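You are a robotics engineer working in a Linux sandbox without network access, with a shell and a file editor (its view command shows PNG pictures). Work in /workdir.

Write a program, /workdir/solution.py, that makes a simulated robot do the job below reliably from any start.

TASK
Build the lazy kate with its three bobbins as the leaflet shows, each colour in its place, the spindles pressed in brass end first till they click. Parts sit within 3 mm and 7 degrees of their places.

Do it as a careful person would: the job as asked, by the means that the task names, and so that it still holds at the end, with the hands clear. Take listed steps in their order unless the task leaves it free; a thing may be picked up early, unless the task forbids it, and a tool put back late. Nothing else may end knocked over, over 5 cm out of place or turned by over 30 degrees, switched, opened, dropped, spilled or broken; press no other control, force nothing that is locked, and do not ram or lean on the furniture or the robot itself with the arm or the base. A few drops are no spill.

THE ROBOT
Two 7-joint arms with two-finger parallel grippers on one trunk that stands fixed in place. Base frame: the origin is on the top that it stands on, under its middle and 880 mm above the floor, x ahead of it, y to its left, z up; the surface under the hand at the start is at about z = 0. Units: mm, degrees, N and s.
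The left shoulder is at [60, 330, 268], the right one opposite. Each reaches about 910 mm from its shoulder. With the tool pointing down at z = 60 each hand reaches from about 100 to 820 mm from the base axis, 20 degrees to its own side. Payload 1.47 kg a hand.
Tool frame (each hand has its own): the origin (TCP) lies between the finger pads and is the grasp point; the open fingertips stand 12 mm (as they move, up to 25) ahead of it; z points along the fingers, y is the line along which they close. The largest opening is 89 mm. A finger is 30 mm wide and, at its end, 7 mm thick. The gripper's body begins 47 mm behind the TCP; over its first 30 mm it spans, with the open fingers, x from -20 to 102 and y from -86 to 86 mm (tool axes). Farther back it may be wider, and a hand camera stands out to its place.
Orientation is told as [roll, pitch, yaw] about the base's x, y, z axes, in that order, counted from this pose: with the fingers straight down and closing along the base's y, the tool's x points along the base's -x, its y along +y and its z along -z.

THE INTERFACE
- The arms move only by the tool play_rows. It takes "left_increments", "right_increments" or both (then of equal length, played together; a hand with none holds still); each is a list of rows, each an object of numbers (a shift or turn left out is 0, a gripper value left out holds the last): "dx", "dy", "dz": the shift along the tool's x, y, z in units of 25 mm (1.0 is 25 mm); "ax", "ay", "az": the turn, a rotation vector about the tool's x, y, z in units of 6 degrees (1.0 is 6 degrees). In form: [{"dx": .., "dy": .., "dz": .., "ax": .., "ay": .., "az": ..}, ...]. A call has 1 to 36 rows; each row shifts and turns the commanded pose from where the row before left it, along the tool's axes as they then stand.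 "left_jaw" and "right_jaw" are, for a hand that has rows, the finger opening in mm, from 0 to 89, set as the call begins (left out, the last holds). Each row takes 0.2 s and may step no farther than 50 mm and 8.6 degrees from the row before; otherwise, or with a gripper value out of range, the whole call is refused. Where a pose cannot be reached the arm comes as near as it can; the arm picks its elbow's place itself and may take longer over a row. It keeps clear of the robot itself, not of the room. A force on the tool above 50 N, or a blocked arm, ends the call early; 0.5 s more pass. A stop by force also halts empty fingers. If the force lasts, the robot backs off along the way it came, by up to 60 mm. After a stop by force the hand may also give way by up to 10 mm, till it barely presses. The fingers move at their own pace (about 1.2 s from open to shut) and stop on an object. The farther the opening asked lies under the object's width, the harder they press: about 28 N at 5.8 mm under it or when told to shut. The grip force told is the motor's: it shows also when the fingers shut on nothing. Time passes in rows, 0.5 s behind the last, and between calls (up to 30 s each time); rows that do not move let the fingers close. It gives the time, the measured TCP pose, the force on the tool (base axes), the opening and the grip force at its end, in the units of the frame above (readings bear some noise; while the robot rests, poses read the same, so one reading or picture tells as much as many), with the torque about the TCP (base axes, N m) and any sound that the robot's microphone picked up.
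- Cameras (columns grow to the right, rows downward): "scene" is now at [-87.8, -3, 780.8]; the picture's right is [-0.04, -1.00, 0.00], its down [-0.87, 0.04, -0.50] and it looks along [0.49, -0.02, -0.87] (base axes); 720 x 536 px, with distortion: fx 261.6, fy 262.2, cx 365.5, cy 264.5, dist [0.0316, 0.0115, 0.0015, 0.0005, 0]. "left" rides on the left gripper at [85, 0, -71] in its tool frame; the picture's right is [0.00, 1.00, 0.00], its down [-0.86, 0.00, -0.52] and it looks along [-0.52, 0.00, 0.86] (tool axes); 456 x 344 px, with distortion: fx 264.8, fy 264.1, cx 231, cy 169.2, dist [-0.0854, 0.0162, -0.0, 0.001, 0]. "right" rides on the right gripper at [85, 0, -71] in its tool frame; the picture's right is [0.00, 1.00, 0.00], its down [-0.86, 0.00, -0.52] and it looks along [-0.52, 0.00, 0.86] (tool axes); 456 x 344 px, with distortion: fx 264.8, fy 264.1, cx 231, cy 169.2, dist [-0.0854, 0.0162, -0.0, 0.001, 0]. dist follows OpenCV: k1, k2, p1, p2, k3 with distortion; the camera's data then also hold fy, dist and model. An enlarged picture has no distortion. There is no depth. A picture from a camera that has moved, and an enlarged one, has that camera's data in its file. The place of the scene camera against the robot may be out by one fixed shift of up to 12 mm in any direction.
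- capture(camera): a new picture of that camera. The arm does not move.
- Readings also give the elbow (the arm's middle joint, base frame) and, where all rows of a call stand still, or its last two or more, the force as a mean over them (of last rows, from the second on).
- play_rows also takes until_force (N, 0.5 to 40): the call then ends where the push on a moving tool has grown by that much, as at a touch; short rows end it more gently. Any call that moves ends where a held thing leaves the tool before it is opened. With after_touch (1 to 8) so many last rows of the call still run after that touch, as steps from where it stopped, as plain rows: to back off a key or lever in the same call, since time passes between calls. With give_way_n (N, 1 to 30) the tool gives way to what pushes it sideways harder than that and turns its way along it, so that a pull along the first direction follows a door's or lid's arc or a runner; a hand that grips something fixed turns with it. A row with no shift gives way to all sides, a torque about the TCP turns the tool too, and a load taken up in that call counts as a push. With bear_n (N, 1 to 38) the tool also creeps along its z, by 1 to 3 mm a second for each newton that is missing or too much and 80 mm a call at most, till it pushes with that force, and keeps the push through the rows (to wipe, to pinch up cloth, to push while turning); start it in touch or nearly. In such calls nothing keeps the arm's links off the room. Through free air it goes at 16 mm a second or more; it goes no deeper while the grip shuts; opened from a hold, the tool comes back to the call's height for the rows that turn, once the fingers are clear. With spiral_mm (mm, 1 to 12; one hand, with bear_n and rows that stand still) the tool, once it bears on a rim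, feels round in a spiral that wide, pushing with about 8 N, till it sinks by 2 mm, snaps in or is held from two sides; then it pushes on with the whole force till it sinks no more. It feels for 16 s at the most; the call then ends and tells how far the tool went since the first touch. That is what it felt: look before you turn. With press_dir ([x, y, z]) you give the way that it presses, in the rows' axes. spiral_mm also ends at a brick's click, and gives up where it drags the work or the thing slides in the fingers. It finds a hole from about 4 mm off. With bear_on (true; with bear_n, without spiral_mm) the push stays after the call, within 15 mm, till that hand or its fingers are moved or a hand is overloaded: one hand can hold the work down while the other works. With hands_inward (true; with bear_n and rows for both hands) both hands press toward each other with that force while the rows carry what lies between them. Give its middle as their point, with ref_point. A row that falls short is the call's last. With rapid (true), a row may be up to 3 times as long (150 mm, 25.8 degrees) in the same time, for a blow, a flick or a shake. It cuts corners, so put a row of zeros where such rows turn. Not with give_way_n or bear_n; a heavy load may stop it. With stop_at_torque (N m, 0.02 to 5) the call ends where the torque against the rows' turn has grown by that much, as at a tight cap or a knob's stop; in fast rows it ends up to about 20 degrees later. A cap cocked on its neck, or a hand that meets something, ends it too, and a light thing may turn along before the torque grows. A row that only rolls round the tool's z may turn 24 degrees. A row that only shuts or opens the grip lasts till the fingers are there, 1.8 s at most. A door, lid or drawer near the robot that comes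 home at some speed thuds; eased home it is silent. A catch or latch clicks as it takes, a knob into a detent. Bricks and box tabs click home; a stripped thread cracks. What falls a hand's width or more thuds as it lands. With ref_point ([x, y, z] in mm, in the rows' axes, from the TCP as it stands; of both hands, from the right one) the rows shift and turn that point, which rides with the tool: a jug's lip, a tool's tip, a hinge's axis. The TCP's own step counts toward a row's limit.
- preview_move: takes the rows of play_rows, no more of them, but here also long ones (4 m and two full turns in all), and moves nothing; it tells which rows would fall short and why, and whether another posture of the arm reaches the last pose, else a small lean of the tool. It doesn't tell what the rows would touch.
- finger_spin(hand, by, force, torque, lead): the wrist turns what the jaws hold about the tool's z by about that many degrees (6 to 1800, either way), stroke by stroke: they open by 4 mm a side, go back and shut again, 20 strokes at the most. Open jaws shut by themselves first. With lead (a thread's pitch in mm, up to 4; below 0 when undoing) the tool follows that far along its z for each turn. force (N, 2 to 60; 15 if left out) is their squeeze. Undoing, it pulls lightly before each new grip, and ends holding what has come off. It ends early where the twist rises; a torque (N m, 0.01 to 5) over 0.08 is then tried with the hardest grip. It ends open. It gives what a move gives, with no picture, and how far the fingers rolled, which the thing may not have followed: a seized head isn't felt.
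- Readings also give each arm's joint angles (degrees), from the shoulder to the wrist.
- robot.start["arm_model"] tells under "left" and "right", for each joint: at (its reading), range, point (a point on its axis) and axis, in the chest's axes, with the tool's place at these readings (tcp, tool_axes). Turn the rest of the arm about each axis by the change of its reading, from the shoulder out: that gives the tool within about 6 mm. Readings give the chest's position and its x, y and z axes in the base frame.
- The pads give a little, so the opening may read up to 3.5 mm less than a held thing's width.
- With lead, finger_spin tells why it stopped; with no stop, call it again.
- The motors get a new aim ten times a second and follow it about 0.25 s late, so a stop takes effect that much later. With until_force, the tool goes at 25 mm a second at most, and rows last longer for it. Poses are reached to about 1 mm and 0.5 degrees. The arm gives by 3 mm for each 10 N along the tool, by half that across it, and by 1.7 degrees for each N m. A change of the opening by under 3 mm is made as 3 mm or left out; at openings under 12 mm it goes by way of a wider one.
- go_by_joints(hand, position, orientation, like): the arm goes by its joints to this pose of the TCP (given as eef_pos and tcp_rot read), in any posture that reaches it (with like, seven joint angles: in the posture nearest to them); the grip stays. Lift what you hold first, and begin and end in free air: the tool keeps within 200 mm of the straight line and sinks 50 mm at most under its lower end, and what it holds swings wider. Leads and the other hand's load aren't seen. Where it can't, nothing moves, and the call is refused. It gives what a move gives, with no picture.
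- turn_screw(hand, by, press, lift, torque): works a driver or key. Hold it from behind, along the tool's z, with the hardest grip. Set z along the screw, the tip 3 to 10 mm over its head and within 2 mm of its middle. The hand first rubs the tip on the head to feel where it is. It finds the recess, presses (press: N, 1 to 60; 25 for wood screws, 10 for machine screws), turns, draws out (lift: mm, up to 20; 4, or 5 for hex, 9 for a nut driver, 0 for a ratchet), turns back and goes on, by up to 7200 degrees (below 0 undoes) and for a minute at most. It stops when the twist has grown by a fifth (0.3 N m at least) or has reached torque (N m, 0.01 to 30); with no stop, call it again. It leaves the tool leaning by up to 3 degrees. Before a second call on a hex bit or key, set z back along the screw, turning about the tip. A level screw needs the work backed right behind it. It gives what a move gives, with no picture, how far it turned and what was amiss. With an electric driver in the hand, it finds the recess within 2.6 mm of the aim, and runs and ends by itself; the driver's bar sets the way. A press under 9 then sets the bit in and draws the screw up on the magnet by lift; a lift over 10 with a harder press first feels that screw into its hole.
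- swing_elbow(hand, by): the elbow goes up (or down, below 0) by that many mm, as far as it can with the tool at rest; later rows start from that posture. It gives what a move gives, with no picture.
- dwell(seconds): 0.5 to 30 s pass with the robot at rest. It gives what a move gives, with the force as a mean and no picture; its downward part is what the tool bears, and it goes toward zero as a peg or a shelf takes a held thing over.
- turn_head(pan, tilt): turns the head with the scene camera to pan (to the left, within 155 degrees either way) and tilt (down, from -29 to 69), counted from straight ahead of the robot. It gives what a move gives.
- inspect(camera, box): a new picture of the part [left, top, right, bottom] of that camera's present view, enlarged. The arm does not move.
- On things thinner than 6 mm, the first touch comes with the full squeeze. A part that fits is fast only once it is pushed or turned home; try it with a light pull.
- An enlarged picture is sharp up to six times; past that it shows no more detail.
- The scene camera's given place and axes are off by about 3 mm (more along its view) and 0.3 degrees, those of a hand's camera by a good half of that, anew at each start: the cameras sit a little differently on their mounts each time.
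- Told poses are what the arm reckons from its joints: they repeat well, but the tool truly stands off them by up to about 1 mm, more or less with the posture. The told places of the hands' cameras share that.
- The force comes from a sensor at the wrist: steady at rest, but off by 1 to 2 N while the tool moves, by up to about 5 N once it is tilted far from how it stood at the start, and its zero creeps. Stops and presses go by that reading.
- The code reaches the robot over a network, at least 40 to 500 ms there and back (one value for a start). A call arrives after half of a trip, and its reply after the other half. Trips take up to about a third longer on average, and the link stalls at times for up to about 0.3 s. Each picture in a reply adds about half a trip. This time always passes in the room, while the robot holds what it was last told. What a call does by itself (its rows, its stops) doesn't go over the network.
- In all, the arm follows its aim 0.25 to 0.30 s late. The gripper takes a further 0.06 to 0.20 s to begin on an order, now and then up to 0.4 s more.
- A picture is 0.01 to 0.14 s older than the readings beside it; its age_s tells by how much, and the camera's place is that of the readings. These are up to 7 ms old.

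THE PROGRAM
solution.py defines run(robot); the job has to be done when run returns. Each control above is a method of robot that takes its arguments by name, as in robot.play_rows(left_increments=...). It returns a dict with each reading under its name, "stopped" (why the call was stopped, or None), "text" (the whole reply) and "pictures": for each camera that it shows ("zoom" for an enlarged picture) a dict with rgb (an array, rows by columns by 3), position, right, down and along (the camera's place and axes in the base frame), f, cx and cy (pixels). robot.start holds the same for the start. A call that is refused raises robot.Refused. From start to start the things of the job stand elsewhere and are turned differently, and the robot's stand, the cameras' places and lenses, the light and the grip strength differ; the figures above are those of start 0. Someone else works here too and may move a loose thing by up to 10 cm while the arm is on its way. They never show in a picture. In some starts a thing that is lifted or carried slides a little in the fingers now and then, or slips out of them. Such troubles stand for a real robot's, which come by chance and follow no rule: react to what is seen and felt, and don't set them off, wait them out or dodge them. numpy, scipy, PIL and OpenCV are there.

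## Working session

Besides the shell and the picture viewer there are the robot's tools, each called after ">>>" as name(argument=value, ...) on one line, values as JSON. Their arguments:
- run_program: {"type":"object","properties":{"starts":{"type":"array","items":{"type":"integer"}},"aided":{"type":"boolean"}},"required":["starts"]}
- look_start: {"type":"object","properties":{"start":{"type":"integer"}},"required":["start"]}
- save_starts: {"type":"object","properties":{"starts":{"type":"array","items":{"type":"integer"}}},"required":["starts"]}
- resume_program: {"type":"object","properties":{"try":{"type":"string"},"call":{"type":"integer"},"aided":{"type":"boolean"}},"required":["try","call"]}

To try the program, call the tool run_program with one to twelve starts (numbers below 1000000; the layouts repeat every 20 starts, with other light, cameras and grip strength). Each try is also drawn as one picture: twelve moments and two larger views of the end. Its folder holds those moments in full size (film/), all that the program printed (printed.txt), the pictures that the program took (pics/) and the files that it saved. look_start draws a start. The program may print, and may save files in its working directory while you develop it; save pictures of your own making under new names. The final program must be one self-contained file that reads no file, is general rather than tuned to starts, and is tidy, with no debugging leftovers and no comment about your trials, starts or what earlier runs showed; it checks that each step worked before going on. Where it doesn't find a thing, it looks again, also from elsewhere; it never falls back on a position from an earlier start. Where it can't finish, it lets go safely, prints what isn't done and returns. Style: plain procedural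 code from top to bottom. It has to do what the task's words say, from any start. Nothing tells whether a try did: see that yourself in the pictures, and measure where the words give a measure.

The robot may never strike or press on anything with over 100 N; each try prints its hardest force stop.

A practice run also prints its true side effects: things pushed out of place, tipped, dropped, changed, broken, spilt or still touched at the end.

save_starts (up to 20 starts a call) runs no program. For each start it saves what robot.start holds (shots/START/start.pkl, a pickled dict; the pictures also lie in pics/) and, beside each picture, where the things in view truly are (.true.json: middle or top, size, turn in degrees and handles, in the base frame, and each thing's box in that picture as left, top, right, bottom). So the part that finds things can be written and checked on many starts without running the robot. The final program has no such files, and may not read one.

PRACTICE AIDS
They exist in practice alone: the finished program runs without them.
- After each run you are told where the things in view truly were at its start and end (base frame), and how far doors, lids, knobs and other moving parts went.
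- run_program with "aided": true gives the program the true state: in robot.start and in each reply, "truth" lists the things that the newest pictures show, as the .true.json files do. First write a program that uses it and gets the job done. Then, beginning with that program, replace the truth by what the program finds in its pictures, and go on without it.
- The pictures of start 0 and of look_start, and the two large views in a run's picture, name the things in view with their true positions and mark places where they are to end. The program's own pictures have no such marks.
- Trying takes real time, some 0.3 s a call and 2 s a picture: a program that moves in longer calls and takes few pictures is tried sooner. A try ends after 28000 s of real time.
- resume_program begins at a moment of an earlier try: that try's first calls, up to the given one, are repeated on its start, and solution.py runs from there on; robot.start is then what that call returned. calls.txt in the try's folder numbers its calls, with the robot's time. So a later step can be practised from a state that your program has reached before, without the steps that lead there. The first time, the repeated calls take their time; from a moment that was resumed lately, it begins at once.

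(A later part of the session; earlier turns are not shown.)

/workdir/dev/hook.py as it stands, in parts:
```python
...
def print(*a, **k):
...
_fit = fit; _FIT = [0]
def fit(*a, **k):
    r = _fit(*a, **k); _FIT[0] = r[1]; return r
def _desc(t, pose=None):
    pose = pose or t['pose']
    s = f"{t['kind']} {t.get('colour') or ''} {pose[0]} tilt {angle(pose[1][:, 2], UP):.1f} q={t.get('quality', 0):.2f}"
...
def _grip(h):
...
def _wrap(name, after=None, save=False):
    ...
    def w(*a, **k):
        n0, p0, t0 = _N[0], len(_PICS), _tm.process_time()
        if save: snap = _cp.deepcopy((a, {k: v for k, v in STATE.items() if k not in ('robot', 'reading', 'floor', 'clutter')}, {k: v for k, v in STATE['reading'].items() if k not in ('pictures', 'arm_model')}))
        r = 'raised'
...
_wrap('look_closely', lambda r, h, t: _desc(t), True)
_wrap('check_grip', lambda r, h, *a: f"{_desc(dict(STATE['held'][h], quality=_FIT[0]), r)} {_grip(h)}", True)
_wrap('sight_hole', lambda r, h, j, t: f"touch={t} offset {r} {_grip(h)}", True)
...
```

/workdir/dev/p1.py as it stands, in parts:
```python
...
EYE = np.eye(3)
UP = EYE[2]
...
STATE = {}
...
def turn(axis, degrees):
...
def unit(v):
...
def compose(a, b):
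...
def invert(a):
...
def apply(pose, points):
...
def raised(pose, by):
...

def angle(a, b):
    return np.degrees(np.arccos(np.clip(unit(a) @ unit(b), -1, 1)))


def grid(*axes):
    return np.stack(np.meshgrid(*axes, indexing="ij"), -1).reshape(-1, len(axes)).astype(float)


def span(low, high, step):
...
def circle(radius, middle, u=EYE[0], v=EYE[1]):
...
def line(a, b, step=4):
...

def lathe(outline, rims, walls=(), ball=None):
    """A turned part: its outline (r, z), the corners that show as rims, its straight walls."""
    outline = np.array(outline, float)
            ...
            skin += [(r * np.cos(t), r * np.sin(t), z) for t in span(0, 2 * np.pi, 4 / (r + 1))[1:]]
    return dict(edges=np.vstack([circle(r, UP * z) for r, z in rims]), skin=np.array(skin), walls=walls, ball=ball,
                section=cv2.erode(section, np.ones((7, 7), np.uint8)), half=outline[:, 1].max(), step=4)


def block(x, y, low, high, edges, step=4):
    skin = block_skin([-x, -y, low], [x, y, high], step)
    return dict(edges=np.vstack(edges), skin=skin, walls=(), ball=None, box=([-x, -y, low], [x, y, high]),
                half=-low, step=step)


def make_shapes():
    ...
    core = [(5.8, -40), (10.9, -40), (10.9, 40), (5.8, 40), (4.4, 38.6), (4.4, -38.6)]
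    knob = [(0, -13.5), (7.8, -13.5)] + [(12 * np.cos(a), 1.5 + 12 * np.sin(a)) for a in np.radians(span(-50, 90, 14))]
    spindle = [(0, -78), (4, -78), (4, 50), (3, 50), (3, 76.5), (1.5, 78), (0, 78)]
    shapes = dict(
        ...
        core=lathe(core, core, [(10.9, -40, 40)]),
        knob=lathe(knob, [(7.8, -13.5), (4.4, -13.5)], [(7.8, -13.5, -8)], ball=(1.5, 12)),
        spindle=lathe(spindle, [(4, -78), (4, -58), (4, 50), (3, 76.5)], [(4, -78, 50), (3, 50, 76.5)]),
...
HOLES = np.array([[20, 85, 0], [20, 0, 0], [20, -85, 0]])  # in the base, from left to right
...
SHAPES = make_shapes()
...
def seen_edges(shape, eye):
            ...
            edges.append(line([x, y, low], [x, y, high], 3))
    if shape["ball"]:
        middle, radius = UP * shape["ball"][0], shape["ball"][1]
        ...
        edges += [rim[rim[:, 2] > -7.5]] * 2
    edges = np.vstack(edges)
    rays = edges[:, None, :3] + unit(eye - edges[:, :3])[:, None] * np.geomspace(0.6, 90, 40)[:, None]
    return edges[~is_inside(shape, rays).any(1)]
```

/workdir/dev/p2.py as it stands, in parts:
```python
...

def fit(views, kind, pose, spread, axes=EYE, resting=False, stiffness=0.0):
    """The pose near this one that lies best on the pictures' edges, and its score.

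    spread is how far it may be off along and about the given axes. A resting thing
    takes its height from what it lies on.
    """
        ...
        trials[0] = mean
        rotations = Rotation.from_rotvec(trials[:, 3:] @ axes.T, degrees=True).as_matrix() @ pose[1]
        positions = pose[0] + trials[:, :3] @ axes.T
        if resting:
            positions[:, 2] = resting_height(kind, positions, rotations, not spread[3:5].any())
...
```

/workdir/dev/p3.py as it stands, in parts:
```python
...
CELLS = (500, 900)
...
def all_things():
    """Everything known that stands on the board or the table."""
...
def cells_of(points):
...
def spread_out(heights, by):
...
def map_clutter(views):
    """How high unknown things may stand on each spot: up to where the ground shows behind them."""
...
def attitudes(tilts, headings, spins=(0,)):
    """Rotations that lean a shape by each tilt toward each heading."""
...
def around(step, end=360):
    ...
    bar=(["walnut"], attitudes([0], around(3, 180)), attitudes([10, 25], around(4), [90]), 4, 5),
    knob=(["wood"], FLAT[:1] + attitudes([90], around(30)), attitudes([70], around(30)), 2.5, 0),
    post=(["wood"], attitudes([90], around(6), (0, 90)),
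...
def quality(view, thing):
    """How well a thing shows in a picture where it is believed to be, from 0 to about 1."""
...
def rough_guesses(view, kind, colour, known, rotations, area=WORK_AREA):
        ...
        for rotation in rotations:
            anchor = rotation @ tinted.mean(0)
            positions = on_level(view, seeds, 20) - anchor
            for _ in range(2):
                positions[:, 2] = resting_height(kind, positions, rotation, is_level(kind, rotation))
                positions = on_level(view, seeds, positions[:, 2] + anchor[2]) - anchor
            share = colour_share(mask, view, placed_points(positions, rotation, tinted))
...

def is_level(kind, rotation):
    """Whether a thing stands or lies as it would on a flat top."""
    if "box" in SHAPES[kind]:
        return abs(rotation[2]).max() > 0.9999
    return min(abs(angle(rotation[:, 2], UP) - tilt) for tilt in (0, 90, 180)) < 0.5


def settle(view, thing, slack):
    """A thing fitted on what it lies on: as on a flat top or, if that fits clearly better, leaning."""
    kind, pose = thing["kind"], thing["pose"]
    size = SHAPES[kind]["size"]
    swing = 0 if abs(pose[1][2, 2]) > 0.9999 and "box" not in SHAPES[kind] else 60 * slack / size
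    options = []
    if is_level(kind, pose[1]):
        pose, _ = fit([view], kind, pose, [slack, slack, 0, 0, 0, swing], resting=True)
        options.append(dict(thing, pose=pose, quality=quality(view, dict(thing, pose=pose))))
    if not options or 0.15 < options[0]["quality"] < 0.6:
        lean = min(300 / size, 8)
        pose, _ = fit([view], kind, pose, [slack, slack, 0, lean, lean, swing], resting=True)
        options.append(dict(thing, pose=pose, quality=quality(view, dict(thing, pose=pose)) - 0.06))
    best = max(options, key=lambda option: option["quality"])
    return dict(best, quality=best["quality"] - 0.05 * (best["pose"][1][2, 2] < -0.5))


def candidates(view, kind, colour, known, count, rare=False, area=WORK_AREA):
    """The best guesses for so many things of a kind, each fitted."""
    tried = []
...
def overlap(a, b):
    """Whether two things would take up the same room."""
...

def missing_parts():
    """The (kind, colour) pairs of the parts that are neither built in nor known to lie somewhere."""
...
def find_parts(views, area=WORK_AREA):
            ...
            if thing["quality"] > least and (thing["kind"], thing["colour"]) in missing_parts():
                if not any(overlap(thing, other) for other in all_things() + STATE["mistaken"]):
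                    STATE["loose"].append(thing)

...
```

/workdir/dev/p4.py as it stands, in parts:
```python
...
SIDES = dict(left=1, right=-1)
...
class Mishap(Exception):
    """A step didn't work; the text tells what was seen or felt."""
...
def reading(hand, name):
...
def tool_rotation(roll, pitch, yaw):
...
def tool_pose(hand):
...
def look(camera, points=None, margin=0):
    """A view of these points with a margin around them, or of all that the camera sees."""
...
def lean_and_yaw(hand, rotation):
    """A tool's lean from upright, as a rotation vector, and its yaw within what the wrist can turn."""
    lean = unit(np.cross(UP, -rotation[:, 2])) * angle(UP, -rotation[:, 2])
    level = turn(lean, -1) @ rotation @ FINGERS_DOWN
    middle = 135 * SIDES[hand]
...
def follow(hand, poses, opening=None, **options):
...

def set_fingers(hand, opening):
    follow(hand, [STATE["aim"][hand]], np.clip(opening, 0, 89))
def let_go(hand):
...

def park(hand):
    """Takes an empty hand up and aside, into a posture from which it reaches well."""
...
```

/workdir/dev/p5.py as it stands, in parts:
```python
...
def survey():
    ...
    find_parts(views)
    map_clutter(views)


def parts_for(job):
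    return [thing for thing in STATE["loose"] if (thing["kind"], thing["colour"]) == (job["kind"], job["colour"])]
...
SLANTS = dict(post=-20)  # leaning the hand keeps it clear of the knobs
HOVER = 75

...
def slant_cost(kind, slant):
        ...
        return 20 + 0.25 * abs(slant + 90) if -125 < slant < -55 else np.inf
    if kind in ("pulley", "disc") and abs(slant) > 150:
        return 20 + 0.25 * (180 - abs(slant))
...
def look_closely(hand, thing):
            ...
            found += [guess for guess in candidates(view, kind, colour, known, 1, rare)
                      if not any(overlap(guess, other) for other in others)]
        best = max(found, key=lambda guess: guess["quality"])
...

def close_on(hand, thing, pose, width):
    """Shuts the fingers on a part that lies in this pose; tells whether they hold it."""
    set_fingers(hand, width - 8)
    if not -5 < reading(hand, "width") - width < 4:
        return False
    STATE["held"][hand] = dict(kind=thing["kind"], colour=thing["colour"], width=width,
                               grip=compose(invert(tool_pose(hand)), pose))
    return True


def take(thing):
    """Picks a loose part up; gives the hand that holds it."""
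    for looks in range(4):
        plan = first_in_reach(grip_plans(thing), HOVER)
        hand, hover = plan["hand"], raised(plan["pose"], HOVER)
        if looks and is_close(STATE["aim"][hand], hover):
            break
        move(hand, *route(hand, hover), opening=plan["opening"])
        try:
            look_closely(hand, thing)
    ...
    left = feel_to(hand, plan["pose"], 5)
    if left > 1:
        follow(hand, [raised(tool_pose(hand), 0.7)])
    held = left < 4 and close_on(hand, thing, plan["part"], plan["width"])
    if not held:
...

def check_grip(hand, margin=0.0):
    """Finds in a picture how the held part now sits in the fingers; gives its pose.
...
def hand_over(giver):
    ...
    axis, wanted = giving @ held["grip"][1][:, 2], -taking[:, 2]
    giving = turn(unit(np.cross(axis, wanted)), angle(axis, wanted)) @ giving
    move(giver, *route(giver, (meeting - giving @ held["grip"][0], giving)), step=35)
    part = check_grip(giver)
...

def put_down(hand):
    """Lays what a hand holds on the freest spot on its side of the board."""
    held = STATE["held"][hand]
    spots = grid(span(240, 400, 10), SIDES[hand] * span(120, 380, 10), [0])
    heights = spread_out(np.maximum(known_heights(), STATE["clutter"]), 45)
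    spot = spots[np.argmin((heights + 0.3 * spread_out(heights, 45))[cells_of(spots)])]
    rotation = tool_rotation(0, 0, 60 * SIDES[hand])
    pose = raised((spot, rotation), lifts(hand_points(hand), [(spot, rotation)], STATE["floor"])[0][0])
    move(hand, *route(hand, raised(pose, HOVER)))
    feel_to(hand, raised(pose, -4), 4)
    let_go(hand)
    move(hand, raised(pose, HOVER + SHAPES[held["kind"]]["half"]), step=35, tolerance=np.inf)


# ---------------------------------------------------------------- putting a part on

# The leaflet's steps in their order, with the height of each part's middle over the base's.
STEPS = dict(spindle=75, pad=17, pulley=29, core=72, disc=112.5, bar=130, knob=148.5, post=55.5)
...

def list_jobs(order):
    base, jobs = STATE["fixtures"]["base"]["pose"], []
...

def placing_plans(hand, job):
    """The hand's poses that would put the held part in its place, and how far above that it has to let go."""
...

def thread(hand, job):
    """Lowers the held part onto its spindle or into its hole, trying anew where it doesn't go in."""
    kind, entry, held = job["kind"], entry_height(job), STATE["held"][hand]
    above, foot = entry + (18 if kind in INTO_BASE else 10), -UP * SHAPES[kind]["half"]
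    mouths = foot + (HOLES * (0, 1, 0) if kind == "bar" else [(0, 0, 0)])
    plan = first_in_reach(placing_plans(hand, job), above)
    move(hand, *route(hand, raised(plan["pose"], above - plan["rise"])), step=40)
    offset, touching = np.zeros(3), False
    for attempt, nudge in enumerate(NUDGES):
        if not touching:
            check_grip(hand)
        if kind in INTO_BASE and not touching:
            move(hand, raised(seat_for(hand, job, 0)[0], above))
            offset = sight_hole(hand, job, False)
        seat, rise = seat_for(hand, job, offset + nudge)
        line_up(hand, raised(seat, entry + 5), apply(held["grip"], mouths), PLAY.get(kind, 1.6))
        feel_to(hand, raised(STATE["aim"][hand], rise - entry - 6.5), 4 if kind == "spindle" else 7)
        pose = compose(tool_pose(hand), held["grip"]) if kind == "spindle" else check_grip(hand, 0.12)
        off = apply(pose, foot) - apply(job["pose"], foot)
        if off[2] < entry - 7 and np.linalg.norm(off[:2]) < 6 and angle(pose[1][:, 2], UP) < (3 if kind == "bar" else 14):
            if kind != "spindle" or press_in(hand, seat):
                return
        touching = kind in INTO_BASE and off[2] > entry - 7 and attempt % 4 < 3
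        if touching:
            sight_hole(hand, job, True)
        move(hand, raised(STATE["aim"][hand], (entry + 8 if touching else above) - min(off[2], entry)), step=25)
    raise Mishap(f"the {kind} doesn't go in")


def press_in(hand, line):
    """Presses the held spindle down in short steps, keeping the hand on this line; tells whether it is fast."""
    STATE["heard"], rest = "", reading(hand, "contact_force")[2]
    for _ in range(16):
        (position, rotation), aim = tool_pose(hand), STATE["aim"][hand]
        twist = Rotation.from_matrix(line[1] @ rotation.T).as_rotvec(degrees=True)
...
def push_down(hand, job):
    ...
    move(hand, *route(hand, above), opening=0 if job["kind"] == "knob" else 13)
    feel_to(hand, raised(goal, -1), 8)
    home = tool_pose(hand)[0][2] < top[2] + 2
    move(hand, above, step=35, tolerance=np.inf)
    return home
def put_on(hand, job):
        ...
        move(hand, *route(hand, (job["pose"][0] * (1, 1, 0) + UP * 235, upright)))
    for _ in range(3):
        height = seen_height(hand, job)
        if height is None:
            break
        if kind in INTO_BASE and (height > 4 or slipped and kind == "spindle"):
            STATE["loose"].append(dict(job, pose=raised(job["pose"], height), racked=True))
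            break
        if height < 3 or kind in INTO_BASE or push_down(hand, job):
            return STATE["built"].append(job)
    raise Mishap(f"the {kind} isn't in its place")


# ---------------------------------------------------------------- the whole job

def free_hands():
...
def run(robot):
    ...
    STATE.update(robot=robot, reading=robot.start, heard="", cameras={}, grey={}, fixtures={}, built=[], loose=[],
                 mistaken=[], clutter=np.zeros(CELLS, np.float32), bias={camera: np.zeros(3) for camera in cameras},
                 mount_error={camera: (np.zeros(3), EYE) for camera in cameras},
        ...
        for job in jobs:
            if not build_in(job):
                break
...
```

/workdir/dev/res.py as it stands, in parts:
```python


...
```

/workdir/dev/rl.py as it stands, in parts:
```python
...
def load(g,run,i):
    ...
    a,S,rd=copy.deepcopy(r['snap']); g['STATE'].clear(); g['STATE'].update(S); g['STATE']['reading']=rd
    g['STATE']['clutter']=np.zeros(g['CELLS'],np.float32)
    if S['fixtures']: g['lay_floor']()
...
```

```bash
cd /workdir
cat > dev/ed.py <<'E'
def sub(f,a,b):
    f=f'/workdir/dev/{f}.py'; s=open(f).read(); assert s.count(a)==1,(f,a,s.count(a)); open(f,'w').write(s.replace(a,b))
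def func(f,name,new):
    """replace a top-level function"""
    import re
    f=f'/workdir/dev/{f}.py'; s=open(f).read(); a=s.index(f'def {name}(')
    m=re.search(r'\n\n\n(?=\S)',s[a:]); b=a+m.start()+1 if m else len(s)
    open(f,'w').write(s[:a]+new.strip('\n')+'\n'+s[b:])
E
cd dev && python3 - <<'E'
from ed import *
# ---- shapes
sub('p1','''def lathe(outline, rims, walls=(), ball=None):
    """A turned part: its outline (r, z), the corners that show as rims, its straight walls."""''','''def lathe(outline, rims, walls=(), bulge=()):
    """A turned part: its outline (r, z), the corners that show as rims, its straight walls, its rounded part."""''')
sub('p1','''skin=np.array(skin), walls=walls, ball=ball,
''','''skin=np.array(skin), walls=walls,
                bulge=np.array([point[:3] for r, z in bulge for point in circle(r, UP * z)]),
''')
sub('p1','walls=(), ball=None, box','walls=(), bulge=(), box')
sub('p1','''    knob = [(0, -13.5), (7.8, -13.5)] + [(12 * np.cos(a), 1.5 + 12 * np.sin(a)) for a in np.radians(span(-50, 90, 14))]
''','''    knob = [(0, -13.5), (7.8, -13.5), (7.8, -8.5), (11.6, -4.1), (11.9, 0.5), (11.6, 5.3), (9.1, 10.5), (4.7, 13.3),
            (0, 13.5)]
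''')
sub('p1','''[(7.8, -13.5), (4.4, -13.5)], [(7.8, -13.5, -8)], ball=(1.5, 12)),''','''[(7.8, -13.5), (3.3, -13.4)], [(7.8, -13.5, -8.5)], knob[2:-1]),''')
s=open('p1.py').read(); a=s.index('    if shape["ball"]:'); b=s.index('    edges = np.vstack(edges)\n    rays')
open('p1.py','w').write(s[:a]+'''    if len(shape["bulge"]):
        u, rays = unit(np.cross(eye, [0.31, 0.95, 0.02])), shape["bulge"] - eye
        flat = np.c_[rays @ u, rays @ np.cross(unit(eye), u)] / (rays @ unit(eye))[:, None]
        corners = shape["bulge"][cv2.convexHull(np.float32(1000 * flat), returnPoints=False).ravel()]
        edges += [line(a, b) for a, b in zip(corners, np.roll(corners, -1, 0))]
'''+s[b:])
sub('p1','''def angle(a, b):''','''def swung(pose, pivot, rotation):
    return pivot + rotation @ (pose[0] - pivot), rotation @ pose[1]


def angle(a, b):''')
sub('p1','''def grid(*axes):''','''def turn_onto(a, b):
    """The least rotation that takes the direction a to b."""
    return turn(unit(np.cross(a, b)), angle(a, b))


def grid(*axes):''')
# ---- fit with pivot
sub('p2','resting=False, stiffness=0.0):','resting=False, stiffness=0.0, pivot=None):')
sub('p2','''    spread is how far it may be off along and about the given axes. A resting thing
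    takes its height from what it lies on.''','''    spread is how far it may be off along and about the given axes, which run through its
    middle or the pivot. A resting thing takes its height from what it lies on.''')
sub('p2','''        rotations = Rotation.from_rotvec(trials[:, 3:] @ axes.T, degrees=True).as_matrix() @ pose[1]
        positions = pose[0] + trials[:, :3] @ axes.T
''','''        turns = Rotation.from_rotvec(trials[:, 3:] @ axes.T, degrees=True).as_matrix()
        positions, rotations = swung(pose, pose[0] if pivot is None else pivot, turns)
        positions += trials[:, :3] @ axes.T
''')
# ---- detector
sub('p3','attitudes([90], around(30)), attitudes([70], around(30))','attitudes([90], around(20)), attitudes([180], [0])')
sub('p3','''def is_level(kind, rotation):
    """Whether a thing stands or lies as it would on a flat top."""
    if "box" in SHAPES[kind]:
        return abs(rotation[2]).max() > 0.9999
    return min(abs(angle(rotation[:, 2], UP) - tilt) for tilt in (0, 90, 180)) < 0.5
''','''def levelled(kind, rotation):
    """The nearest way in which a thing would stand or lie on a flat top."""
    if "box" in SHAPES[kind]:
        axis = rotation[:, abs(rotation[2]).argmax()]
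    else:
        axis = rotation[:, 2] if abs(rotation[2, 2]) > 0.7 else unit(UP - rotation[2, 2] * rotation[:, 2])
    return turn_onto(axis * np.sign(axis[2]), UP) @ rotation


def tilt_of(kind, rotation):
    """By how much a thing leans from that."""
    return np.degrees(Rotation.from_matrix(levelled(kind, rotation) @ rotation.T).magnitude())
''')
sub('p3','is_level(kind, rotation))\n','level)\n')
sub('p3','''            anchor = rotation @ tinted.mean(0)
''','''            anchor, level = rotation @ tinted.mean(0), tilt_of(kind, rotation) < 0.5
''')
func('p3','settle','''
def settle(view, thing, slack):
    """A thing fitted on what it lies on: as on a flat top or, if that fits clearly better, leaning."""
    kind, pose = thing["kind"], thing["pose"]
    size, options = SHAPES[kind]["size"], []
    swing = 0 if abs(pose[1][2, 2]) > 0.9999 and "box" not in SHAPES[kind] else 60 * slack / size
    if tilt_of(kind, pose[1]) < 0.5:
        pose, _ = fit([view], kind, pose, [slack, slack, 0, 0, 0, swing], resting=True)
        options.append(dict(thing, pose=pose, quality=quality(view, dict(thing, pose=pose))))
    if not options or 0.15 < options[0]["quality"] < 0.6 and kind != "knob":
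        lean = min(300 / size, 8)
        pose, _ = fit([view], kind, pose, [slack, slack, 0, lean, lean, swing], resting=True)
        if tilt_of(kind, pose[1]) > 0.8 * lean:
            options.append(dict(thing, pose=pose, quality=quality(view, dict(thing, pose=pose)) - 0.06))
        elif not options:
            return settle(view, dict(thing, pose=(pose[0], levelled(kind, pose[1]))), slack)
    best = max(options, key=lambda option: option["quality"])
    return dict(best, quality=best["quality"] - 0.05 * (best["pose"][1][2, 2] < -0.5))
''')
sub('p3','''                if not any(overlap(thing, other) for other in all_things() + STATE["mistaken"]):
                    STATE["loose"].append(thing)''','''                if is_free(thing, all_things() + STATE["mistaken"]):
                    STATE["loose"].append(thing)''')
sub('p3','''def missing_parts():''','''def is_free(thing, others):
    """Whether a part could be there: not in one of the others, nor in what stood beside the board from the start."""
    return STATE["strangers"][cells_of(thing["pose"][0])] == 0 and not any(overlap(thing, other) for other in others)


def missing_parts():''')
sub('p5','''                      if not any(overlap(guess, other) for other in others)]''','''                      if is_free(guess, others)]''')
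sub('p5','''    map_clutter(views)
''','''    map_clutter(views)
    if not missing_parts() and not STATE["strangers"].any():
        STATE["strangers"] = STATE["clutter"] * (STATE["floor"] == 0)
''')
sub('p5','''                 mistaken=[], clutter=np.zeros(CELLS, np.float32), bias''','''                 mistaken=[], clutter=np.zeros(CELLS, np.float32), strangers=np.zeros(CELLS, np.float32),
                 bias''')
# ---- motion
sub('p4','''def set_fingers(hand, opening):''','''def ease_down(hand, depth):
    """Lowers what the hand holds; where it meets a chamfer, the hand pushes slowly and gives way sideways."""
    end, rest = STATE["aim"][hand][0][2] - depth, reading(hand, "contact_force")[2]
    for step, most, force in [(4, depth, 6), (1.4, 9, 24)] * 3 + [(4, depth, 6)]:
        start = STATE["aim"][hand]
        left = start[0][2] - end
        if left < 3.5:
            return
        free = follow(hand, [raised(start, -by) for by in span(0, min(left, most), step)[1:]],
                      until_force=force, give_way_n=2.5)
        STATE["aim"][hand] = tool_pose(hand)
        if force > 6 and (not free or reading(hand, "contact_force")[2] - rest > 14):
            return


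def set_fingers(hand, opening):''')
sub('p4','''def park(hand):''','''def travel(hand, goal, opening=None):
    """Goes along that way; the last of it feelingly, if something unknown may stand there."""
    corners = route(hand, goal)
    doubt = lifts(hand_points(hand), [goal], spread_out(STATE["clutter"], 6))[0][0]
    if doubt <= 0 or len(corners) < 2:
        return move(hand, *corners, opening=opening)
    move(hand, *corners[:-1], opening=opening)
    if feel_to(hand, goal, 5) > 6:
        raise Mishap(f"the {hand} hand touched something on its way down")


def park(hand):''')
sub('p4','''    lean = unit(np.cross(UP, -rotation[:, 2])) * angle(UP, -rotation[:, 2])
''','''    lean = unit(np.cross(UP, -rotation[:, 2])) * angle(UP, -rotation[:, 2])
''')
# ---- taking
sub('p5','HOVER = 75','HOVER = 82')
sub('p5','''    if kind in ("pulley", "disc") and abs(slant) > 150:''','''    if kind in ("pulley", "disc", "knob") and abs(slant) > 150:''')
sub('p5','''        move(hand, *route(hand, hover), opening=plan["opening"])
''','''        travel(hand, hover, plan["opening"])
''')
sub('p5','''    if left > 1:
        follow(hand, [raised(tool_pose(hand), 0.7)])
''','''    if STATE["reading"]["stopped"]:
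        follow(hand, [raised(STATE["aim"][hand], 0.7)])
''')
func('p5','close_on','''
def close_on(hand, thing, pose, width):
    """Shuts the fingers on a part that lies in this pose, which centres it between them; tells whether they hold it."""
    set_fingers(hand, width - 8)
    if not -5 < reading(hand, "width") - width < 4:
        return False
    position, rotation = compose(invert(tool_pose(hand)), pose)
    if "box" in SHAPES[thing["kind"]]:
        across = rotation[:, abs(rotation[1]).argmax()]
    else:
        across = EYE[1] - rotation[1, 2] * rotation[:, 2]
    grip = position * (1, 0, 1), turn_onto(across * np.sign(across[1]), EYE[1]) @ rotation
    STATE["held"][hand] = dict(kind=thing["kind"], colour=thing["colour"], width=width, grip=grip)
    return True
''')
func('p5','check_grip','''
def check_grip(hand):
    """Sees whether the held part has slid down or up in the fingers, or swung between them; gives its pose."""
    held, tool = STATE["held"][hand], tool_pose(hand)
    kind, pose, closing = held["kind"], compose(tool, held["grip"]), tool[1][:, 1]
    shape, down = SHAPES[kind], unit(closing * closing[2] - UP)
    view = look(hand, apply(pose, shape["skin"]), 16)
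    axes = np.c_[np.cross(closing, down), closing, down]
    reach = max(shape["half"] - 12, 0)
    pivot = apply(pose, UP * np.clip(apply(invert(held["grip"]), 12 * UP)[2], -reach, reach))
    squash = np.diag([1, reading(hand, "width") / held["width"] if kind == "pad" else 1, 1])
    start, swing = (pose[0], tool[1] @ squash @ held["grip"][1]), min(150 / shape["size"], 6)
    spread = [1.5, 0.5, 0, 0.5, 1, 0] if kind == "spindle" else [0.25, 0.5, 3, 0, 0, 0]
    fits = [fit([view], kind, start, spread, axes, stiffness=0.01, pivot=pivot)]
    for slide, lean in [(0, 0), (9, 0), (-9, 0)] + [(0, swing * times) for times in (3, -3, 6, -6, 10, -10)]:
        if fits[0][1] < 0.55:
            guess = raised(swung(start, pivot, turn(closing, lean)), -slide)
            other, score = fit([view], kind, guess, [0.6, 0.5, 3, 0, swing, 0], axes, stiffness=0.01, pivot=pivot)
            fits.append((other, score - 0.09))
    best, score = max(fits, key=lambda one: one[1])
    if score > 0.12:
        held["grip"] = apply(invert(tool), best[0]), tool[1].T @ best[1] @ np.linalg.inv(start[1]) @ pose[1]
    return compose(tool, held["grip"])
''')
sub('p5','''    giving = turn(unit(np.cross(axis, wanted)), angle(axis, wanted)) @ giving
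''','''    giving = turn_onto(axis, wanted) @ giving
''')
func('p5','put_down','''
def put_down(hand):
    """Sets what a hand holds on the freest spot on its side of the board."""
    held, side = STATE["held"][hand], SIDES[hand]
    slant = slant_of(held["grip"][1])
    spots = apply(STATE["fixtures"]["board"]["pose"], grid(span(-70, 90, 12), side * span(130, 380, 12), [0]))
    poses = [(spot, tool_rotation(0, 0, yaw * side) @ turn(EYE[1], slant * (abs(slant) < 45)))
             for yaw in (20, 90) for spot in spots]
    heights = np.maximum(known_heights(), STATE["clutter"])
    needs = lifts(hand_points(hand), poses, *[spread_out(heights, by) for by in (4, 16, 32, 50)])
    best = np.argmin(np.array([30, 3, 1, 0.3]) @ np.array(needs))
    pose = raised(poses[best], needs[0][best])
    travel(hand, raised(pose, HOVER))
    feel_to(hand, raised(pose, -8), 4)
    let_go(hand)
    move(hand, raised(pose, HOVER + SHAPES[held["kind"]]["half"]), step=35, tolerance=np.inf)
''')
# ---- putting on
s=open('p5.py').read(); a=s.index('PLAY = '); b=s.index('def list_jobs')
open('p5.py','w').write(s[:a]+'''PLAY = dict(spindle=0.6, post=0.7, bar=0.8, knob=1.1, pad=1.3, pulley=1.5, core=1.5, disc=1.5)  # in lining a part up
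NUDGES = np.vstack([np.zeros((3, 3)), EYE[:2], -EYE[:2], grid((-1.2, 1.2), (-1.2, 1.2), [0])])


'''+s[b:])
sub('p5','''def placing_plans(hand, job):''','''def mouths(kind):
    """Where a part meets its hole or its spindles first."""
    return HOLES * (0, 1, 0) - UP * SHAPES[kind]["half"] if kind == "bar" else [-UP * SHAPES[kind]["half"]]


def on_its_spindles(job):
    """A job with its place moved to where the parts put on so far have found the spindles to stand."""
    places, offsets = apply(job["pose"], mouths(job["kind"])), []
    found = np.vstack([places] + [thing.get("found", places) for thing in STATE["built"]])
    for place in places:
        near = (found - place) * (1, 1, 0)
        offsets.append(near[np.linalg.norm(near, axis=1) < 10].mean(0))
    yaw = np.degrees((offsets[-1][0] - offsets[0][0]) / (HOLES[0, 1] - HOLES[-1, 1]))
    return dict(job, pose=(job["pose"][0] + np.mean(offsets, 0), turn(UP, yaw) @ job["pose"][1]))


def placing_plans(hand, job):''')
func('p5','thread','''
def thread(hand, job):
    """Lowers the held part onto its spindle or into its hole, trying anew where it doesn't go in."""
    kind, entry, held = job["kind"], entry_height(job), STATE["held"][hand]
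    above, slant = entry + (18 if kind in INTO_BASE else 12), slant_of(held["grip"][1])
    plan = first_in_reach(placing_plans(hand, job), above)
    move(hand, *route(hand, raised(plan["pose"], above - plan["rise"])), step=40)
    offset, touching = np.zeros(3), False
    for attempt, nudge in enumerate(NUDGES if kind in INTO_BASE + ("bar",) else NUDGES[1:7]):
        if not touching:
            check_grip(hand)
        if abs(slant_of(held["grip"][1]) - slant) > 16 and kind not in INTO_BASE:
            raise Mishap(f"the {kind} has swung in the fingers")
        if kind in INTO_BASE and not touching:
            move(hand, raised(seat_for(hand, job, 0)[0], above))
            offset = sight_hole(hand, job, False)
        seat, rise = seat_for(hand, job, offset + 2 * PLAY[kind] * nudge)
        line_up(hand, raised(seat, entry + 5), apply(held["grip"], mouths(kind)), PLAY[kind])
        if kind == "spindle":
            feel_to(hand, raised(STATE["aim"][hand], -entry - 6.5), 4)
        else:
            ease_down(hand, entry + 5 - rise + (2.5 if rise < 2 else 0))
        pose = compose(tool_pose(hand), held["grip"]) if kind == "spindle" else check_grip(hand)
        off = apply(pose, mouths(kind)).mean(0) - apply(job["pose"], mouths(kind)).mean(0)
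        if off[2] < entry - 7 and np.linalg.norm(off[:2]) < 6 and angle(pose[1][:, 2], UP) < (3 if kind == "bar" else 14):
            if kind != "spindle" or press_in(hand, seat):
                job["found"] = apply(compose(tool_pose(hand), held["grip"]), -np.array(mouths(kind)))
                return
        touching = kind in INTO_BASE and off[2] > entry - 7 and attempt % 4 < 3
        if touching:
            sight_hole(hand, job, True)
        move(hand, raised(STATE["aim"][hand], (entry + 8 if touching else above) - min(off[2], entry)), step=25)
    raise Mishap(f"the {kind} doesn't go in")
''')
sub('p5','''    for _ in range(3):
        height = seen_height(hand, job)
        if height is None:
            break
        if kind in INTO_BASE and (height > 4 or slipped and kind == "spindle"):
            STATE["loose"].append(dict(job, pose=raised(job["pose"], height), racked=True))
            break
        if height < 3 or kind in INTO_BASE or push_down(hand, job):
            return STATE["built"].append(job)
    raise Mishap(f"the {kind} isn't in its place")
''','''    height = seen_height(hand, job)
    if kind in INTO_BASE and height is not None and (height > 5 or slipped and kind == "spindle"):
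        STATE["loose"].append(dict(job, pose=raised(job["pose"], height), racked=True))
        raise Mishap(f"the {kind} stands loose in its hole")
    for _ in range(2):
        if kind not in INTO_BASE and (height is None or height > (8 if kind in ("pad", "pulley") else 3.5)):
            height = 0 if push_down(hand, job) else seen_height(hand, job)
    if height is None:
        raise Mishap(f"the {kind} isn't in its place")
    if height > 8:
        print(f"The {kind} seems to sit {height:.0f} mm too high.")
    STATE["built"].append(job)
''')
sub('p5','''    feel_to(hand, raised(goal, -1), 8)
    home = tool_pose(hand)[0][2] < top[2] + 2
''','''    feel_to(hand, raised(goal, -4 if goal[0][2] < top[2] + 3 else 0), 8)
    home = STATE["reading"]["stopped"] and abs(tool_pose(hand)[0][2] - top[2]) < 2.5
''')
sub('p5','''            if not build_in(job):''','''            if not build_in(on_its_spindles(job)):''')
sub('hook',"""_wrap('check_grip', lambda r, h, *a: f"{_desc(dict(STATE['held'][h], quality=_FIT[0]), r)} {_grip(h)}", True)""","""_wrap('check_grip', lambda r, h, *a: f"{_desc(dict(STATE['held'][h], quality=_FIT[0]), r)} {_grip(h)}", True)""")
sub('hook',"r = _fit(*a, **k); _FIT[0] = r[1]; return r","r = _fit(*a, **k)\n    if a[3][0] in (0.25, 1.5): _FIT[0] = r[1]\n    return r")
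sub('hook',"('robot', 'reading', 'floor', 'clutter')","('robot', 'reading', 'floor', 'clutter', 'strangers')")
sub('rl',"g['STATE']['clutter']=","g['STATE']['strangers']=g['STATE']['clutter']=")
E
grep -n "is_level\|ball" p[1-5].py
cat > u6.py <<'E'
# replay check_grip records offline
from rl import *
g=loadsrc('p1','p2','p3','p4','p5')
NAME = {'felt brake pad': 'pad', 'bobbin pulley': 'pulley', 'bobbin core': 'core', 'bobbin end disc': 'disc', 'spindle knob': 'knob', 'top bar': 'bar', 'yarn guide post': 'post','steel spindle':'spindle'}
np.set_printoptions(precision=1)
ofit=g['fit']; FS=[]
def fit(*a,**k):
    r=ofit(*a,**k); FS.append(r[1]); return r
g['fit']=fit
for run in sorted(glob.glob('/workdir/runs/018*')):
    last=None; k=9
    for f in sorted(glob.glob(run+'/rec*.pkl')):
        r=pk(f); i=int(f[-7:-4])
        if r['name']=='check_grip':
            k=0 if last=='look_closely' else k+1
            if k<2:
                r,a,V=load(g,run,i); S=g['STATE']; h=a[0]; H=S['held'][h]; tool=g['tool_pose'](h)
                if k==0:
                    p,R=H['grip']; ac=R[:,abs(R[1]).argmax()] if H['kind'] in('bar','post') else np.array([0,1,0])-R[1,2]*R[:,2]
                    G=(p*(1,0,1),g['turn_onto'](ac*np.sign(ac[1]),np.array([0,1.,0]))@R)
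                H['grip']=G; g['look']=lambda *a:V[0]; FS.clear(); t0=time.time(); pose=g['check_grip'](h); G0,G=G,H['grip']
                c=[o for o in V[0]['truth'] if NAME.get(o['name'])==H['kind']]
                if c and H['kind']!='spindle':
                    o=min(c,key=lambda o:np.linalg.norm(o['centre']-tool[0])); t=g['apply'](g['invert'](tool),o['centre'])
                    print(run[-3:],i,H['kind'].ljust(6),k,'err',G[0]-t,'tilt %.0f/%d'%(g['angle'](pose[1][:,2],np.array([0,0,1])),o['tilt']),'dslant %.0f'%(g['slant_of'](G[1])-g['slant_of'](G0[1])),'q %.2f %.2f'%(FS[0],max(FS[1:]+[0])),'%.1fs'%(time.time()-t0))
        last=r['name']
E
python3 u6.py
```

```text
120 15 pad    0 err [-1.3  0.4 -1.2] tilt 0/2 dslant 0 q 0.35 0.41 0.1s
120 16 pad    1 err [-1.8  0.8 -0.9] tilt 2/1 dslant 0 q 0.22 0.24 0.1s
120 19 pad    0 err [-2.2  0.2  0. ] tilt 0/2 dslant 0 q 0.47 0.53 0.1s
120 20 pad    1 err [-1.7  0.2 -0.7] tilt 1/33 dslant 0 q 0.14 0.18 0.1s
120 42 pad    0 err [-0.9 -0.4 -1.6] tilt 0/0 dslant 0 q 0.51 0.52 0.1s
120 43 pad    1 err [-1.   0.3 -1.1] tilt 22/22 dslant -22 q 0.13 0.49 0.1s
122 16 pad    0 err [ 0.3  0.3 -1.6] tilt 1/2 dslant -1 q 0.35 0.45 0.1s
122 17 pad    1 err [ 0.2  0.4 -1.4] tilt 1/0 dslant -0 q 0.30 0.32 0.1s
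122 22 pad    0 err [-1.  -0.3  0.5] tilt 0/2 dslant 0 q 0.37 0.44 0.1s
122 23 pad    1 err [-0.3  0.3 -0.1] tilt 2/1 dslant 0 q 0.26 0.30 0.1s
122 29 pad    0 err [ 0.8 -0.  -1.1] tilt 0/2 dslant 0 q 0.40 0.47 0.1s
122 30 pad    1 err [ 0.2 -0.2 -0.3] tilt 3/1 dslant 0 q 0.30 0.33 0.1s
127 19 pad    0 err [-0.4  0.3 -1.2] tilt 0/2 dslant 0 q 0.40 0.44 0.1s
127 20 pad    1 err [-0.2 -0.2 -1.1] tilt 4/3 dslant 3 q 0.26 0.40 0.1s
127 26 pad    0 err [-0.6  0.  -0.9] tilt 0/2 dslant 0 q 0.38 0.44 0.1s
127 27 pad    1 err [ 0.   0.1 -1. ] tilt 1/1 dslant 0 q 0.38 0.39 0.1s
127 31 pad    0 err [-0.6 -0.1  0.4] tilt 0/0 dslant 0 q 0.34 0.36 0.1s
127 32 pad    1 err [-0.9  0.4 -0.8] tilt 2/2 dslant -0 q 0.37 0.37 0.1s
127 57 pad    0 err [ 0.4  0.1 -1. ] tilt 0/0 dslant 0 q 0.40 0.41 0.1s
127 58 pad    1 err [-0.  -0.4 -1.1] tilt 1/2 dslant 0 q 0.27 0.28 0.1s
135 15 pad    0 err [-0.1  0.2 -1.5] tilt 0/1 dslant 0 q 0.39 0.43 0.1s
135 16 pad    1 err [ 0.1  0.2 -1.7] tilt 1/1 dslant 0 q 0.28 0.32 0.1s
135 19 pad    0 err [-0.6  0.3 -1.1] tilt 0/2 dslant 0 q 0.36 0.42 0.1s
135 20 pad    1 err [-0.5  0.1 -1.1] tilt 2/1 dslant 0 q 0.27 0.29 0.1s
135 23 pad    0 err [ 0.3 -0.5 -0.7] tilt 0/1 dslant -0 q 0.45 0.50 0.1s
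135 24 pad    1 err [ 0.1 -0.1 -0.8] tilt 4/2 dslant -0 q 0.34 0.35 0.1s
135 27 pulley 0 err [-0.3  0.2 -1.1] tilt 0/0 dslant 0 q 0.48 0.49 0.2s
135 28 pulley 1 err [-0.8  0.4 -0.2] tilt 0/0 dslant -0 q 0.49 0.50 0.3s
135 33 pulley 0 err [-0.4  0.3 -0.9] tilt 1/0 dslant 0 q 0.45 0.46 0.3s
135 34 pulley 1 err [-0.5  0.  -1. ] tilt 1/1 dslant -0 q 0.45 0.46 0.3s
135 39 pulley 0 err [-0.4  0.8 -0.5] tilt 0/0 dslant -0 q 0.48 0.48 0.3s
135 40 pulley 1 err [-0.3  0.8 -0.4] tilt 0/0 dslant 0 q 0.47 0.48 0.2s
135 47 core   0 err [-1.4  0.4  0. ] tilt 1/0 dslant 0 q 0.50 0.54 0.2s
135 48 core   1 err [-1.2  0.6  0.2] tilt 1/1 dslant 0 q 0.52 0.58 0.2s
135 69 core   0 err [-0.8  0.5 -0.1] tilt 0/0 dslant -0 q 0.52 0.54 0.2s
135 70 core   1 err [-1.4  0.5 -0.4] tilt 1/1 dslant -0 q 0.52 0.55 0.2s
135 75 core   0 err [-0.4  0.2 -1. ] tilt 0/1 dslant 0 q 0.41 0.45 0.2s
135 76 core   1 err [-1.1  0.8 -0.4] tilt 1/2 dslant 0 q 0.50 0.55 0.2s
135 83 disc   0 err [-0.4 -0.5 -1.3] tilt 0/0 dslant -0 q 0.44 0.52 0.2s
135 84 disc   1 err [-1.2 -0.1 -1.1] tilt 3/3 dslant 0 q 0.35 0.40 0.2s
135 88 disc   0 err [ 0.3 -0.  -0.7] tilt 0/0 dslant -0 q 0.42 0.50 0.2s
135 89 disc   1 err [-0.3  0.  -0.2] tilt 3/3 dslant 0 q 0.34 0.40 0.2s
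135 92 disc   0 err [-0.6  0.  -0.5] tilt 0/0 dslant -0 q 0.46 0.50 0.2s
135 93 disc   1 err [-0.8  0.2 -0.6] tilt 2/2 dslant -0 q 0.39 0.40 0.2s
135 96 bar    0 err [ 0.  -0.2 -0.5] tilt 0/0 dslant -0 q 0.53 0.54 0.3s
135 97 bar    1 err [-0.1 -0.1 -0.1] tilt 0/0 dslant 0 q 0.54 0.55 0.2s
135 110 knob   0 err [-1.   0.7 -0.2] tilt 0/0 dslant 0 q 0.44 0.50 0.3s
135 111 knob   1 err [-1.7  0.7  0.2] tilt 2/3 dslant -0 q 0.44 0.51 0.3s
135 137 knob   0 err [ 3.5  0.7 -3.9] tilt 52/82 dslant 52 q 0.19 0.35 0.3s
135 138 knob   1 err [ 3.1  1.5 -2.4] tilt 39/70 dslant 0 q 0.38 0.39 0.3s
135 163 knob   0 err [-0.5  0.9  0.5] tilt 0/11 dslant 0 q 0.46 0.54 0.3s
135 164 knob   1 err [0.6 1.  0.1] tilt 1/9 dslant 0 q 0.45 0.53 0.3s
135 191 knob   0 err [-0.8  0.8  0.2] tilt 0/12 dslant 0 q 0.51 0.55 0.3s
135 192 knob   1 err [-0.5  0.6 -0.2] tilt 5/6 dslant 0 q 0.48 0.49 0.3s
135 222 knob   0 err [-0.4  0.8 -0.4] tilt 0/11 dslant 0 q 0.47 0.51 0.3s
135 223 knob   1 err [0.1 0.6 0.2] tilt 1/12 dslant 0 q 0.46 0.49 0.3s
```

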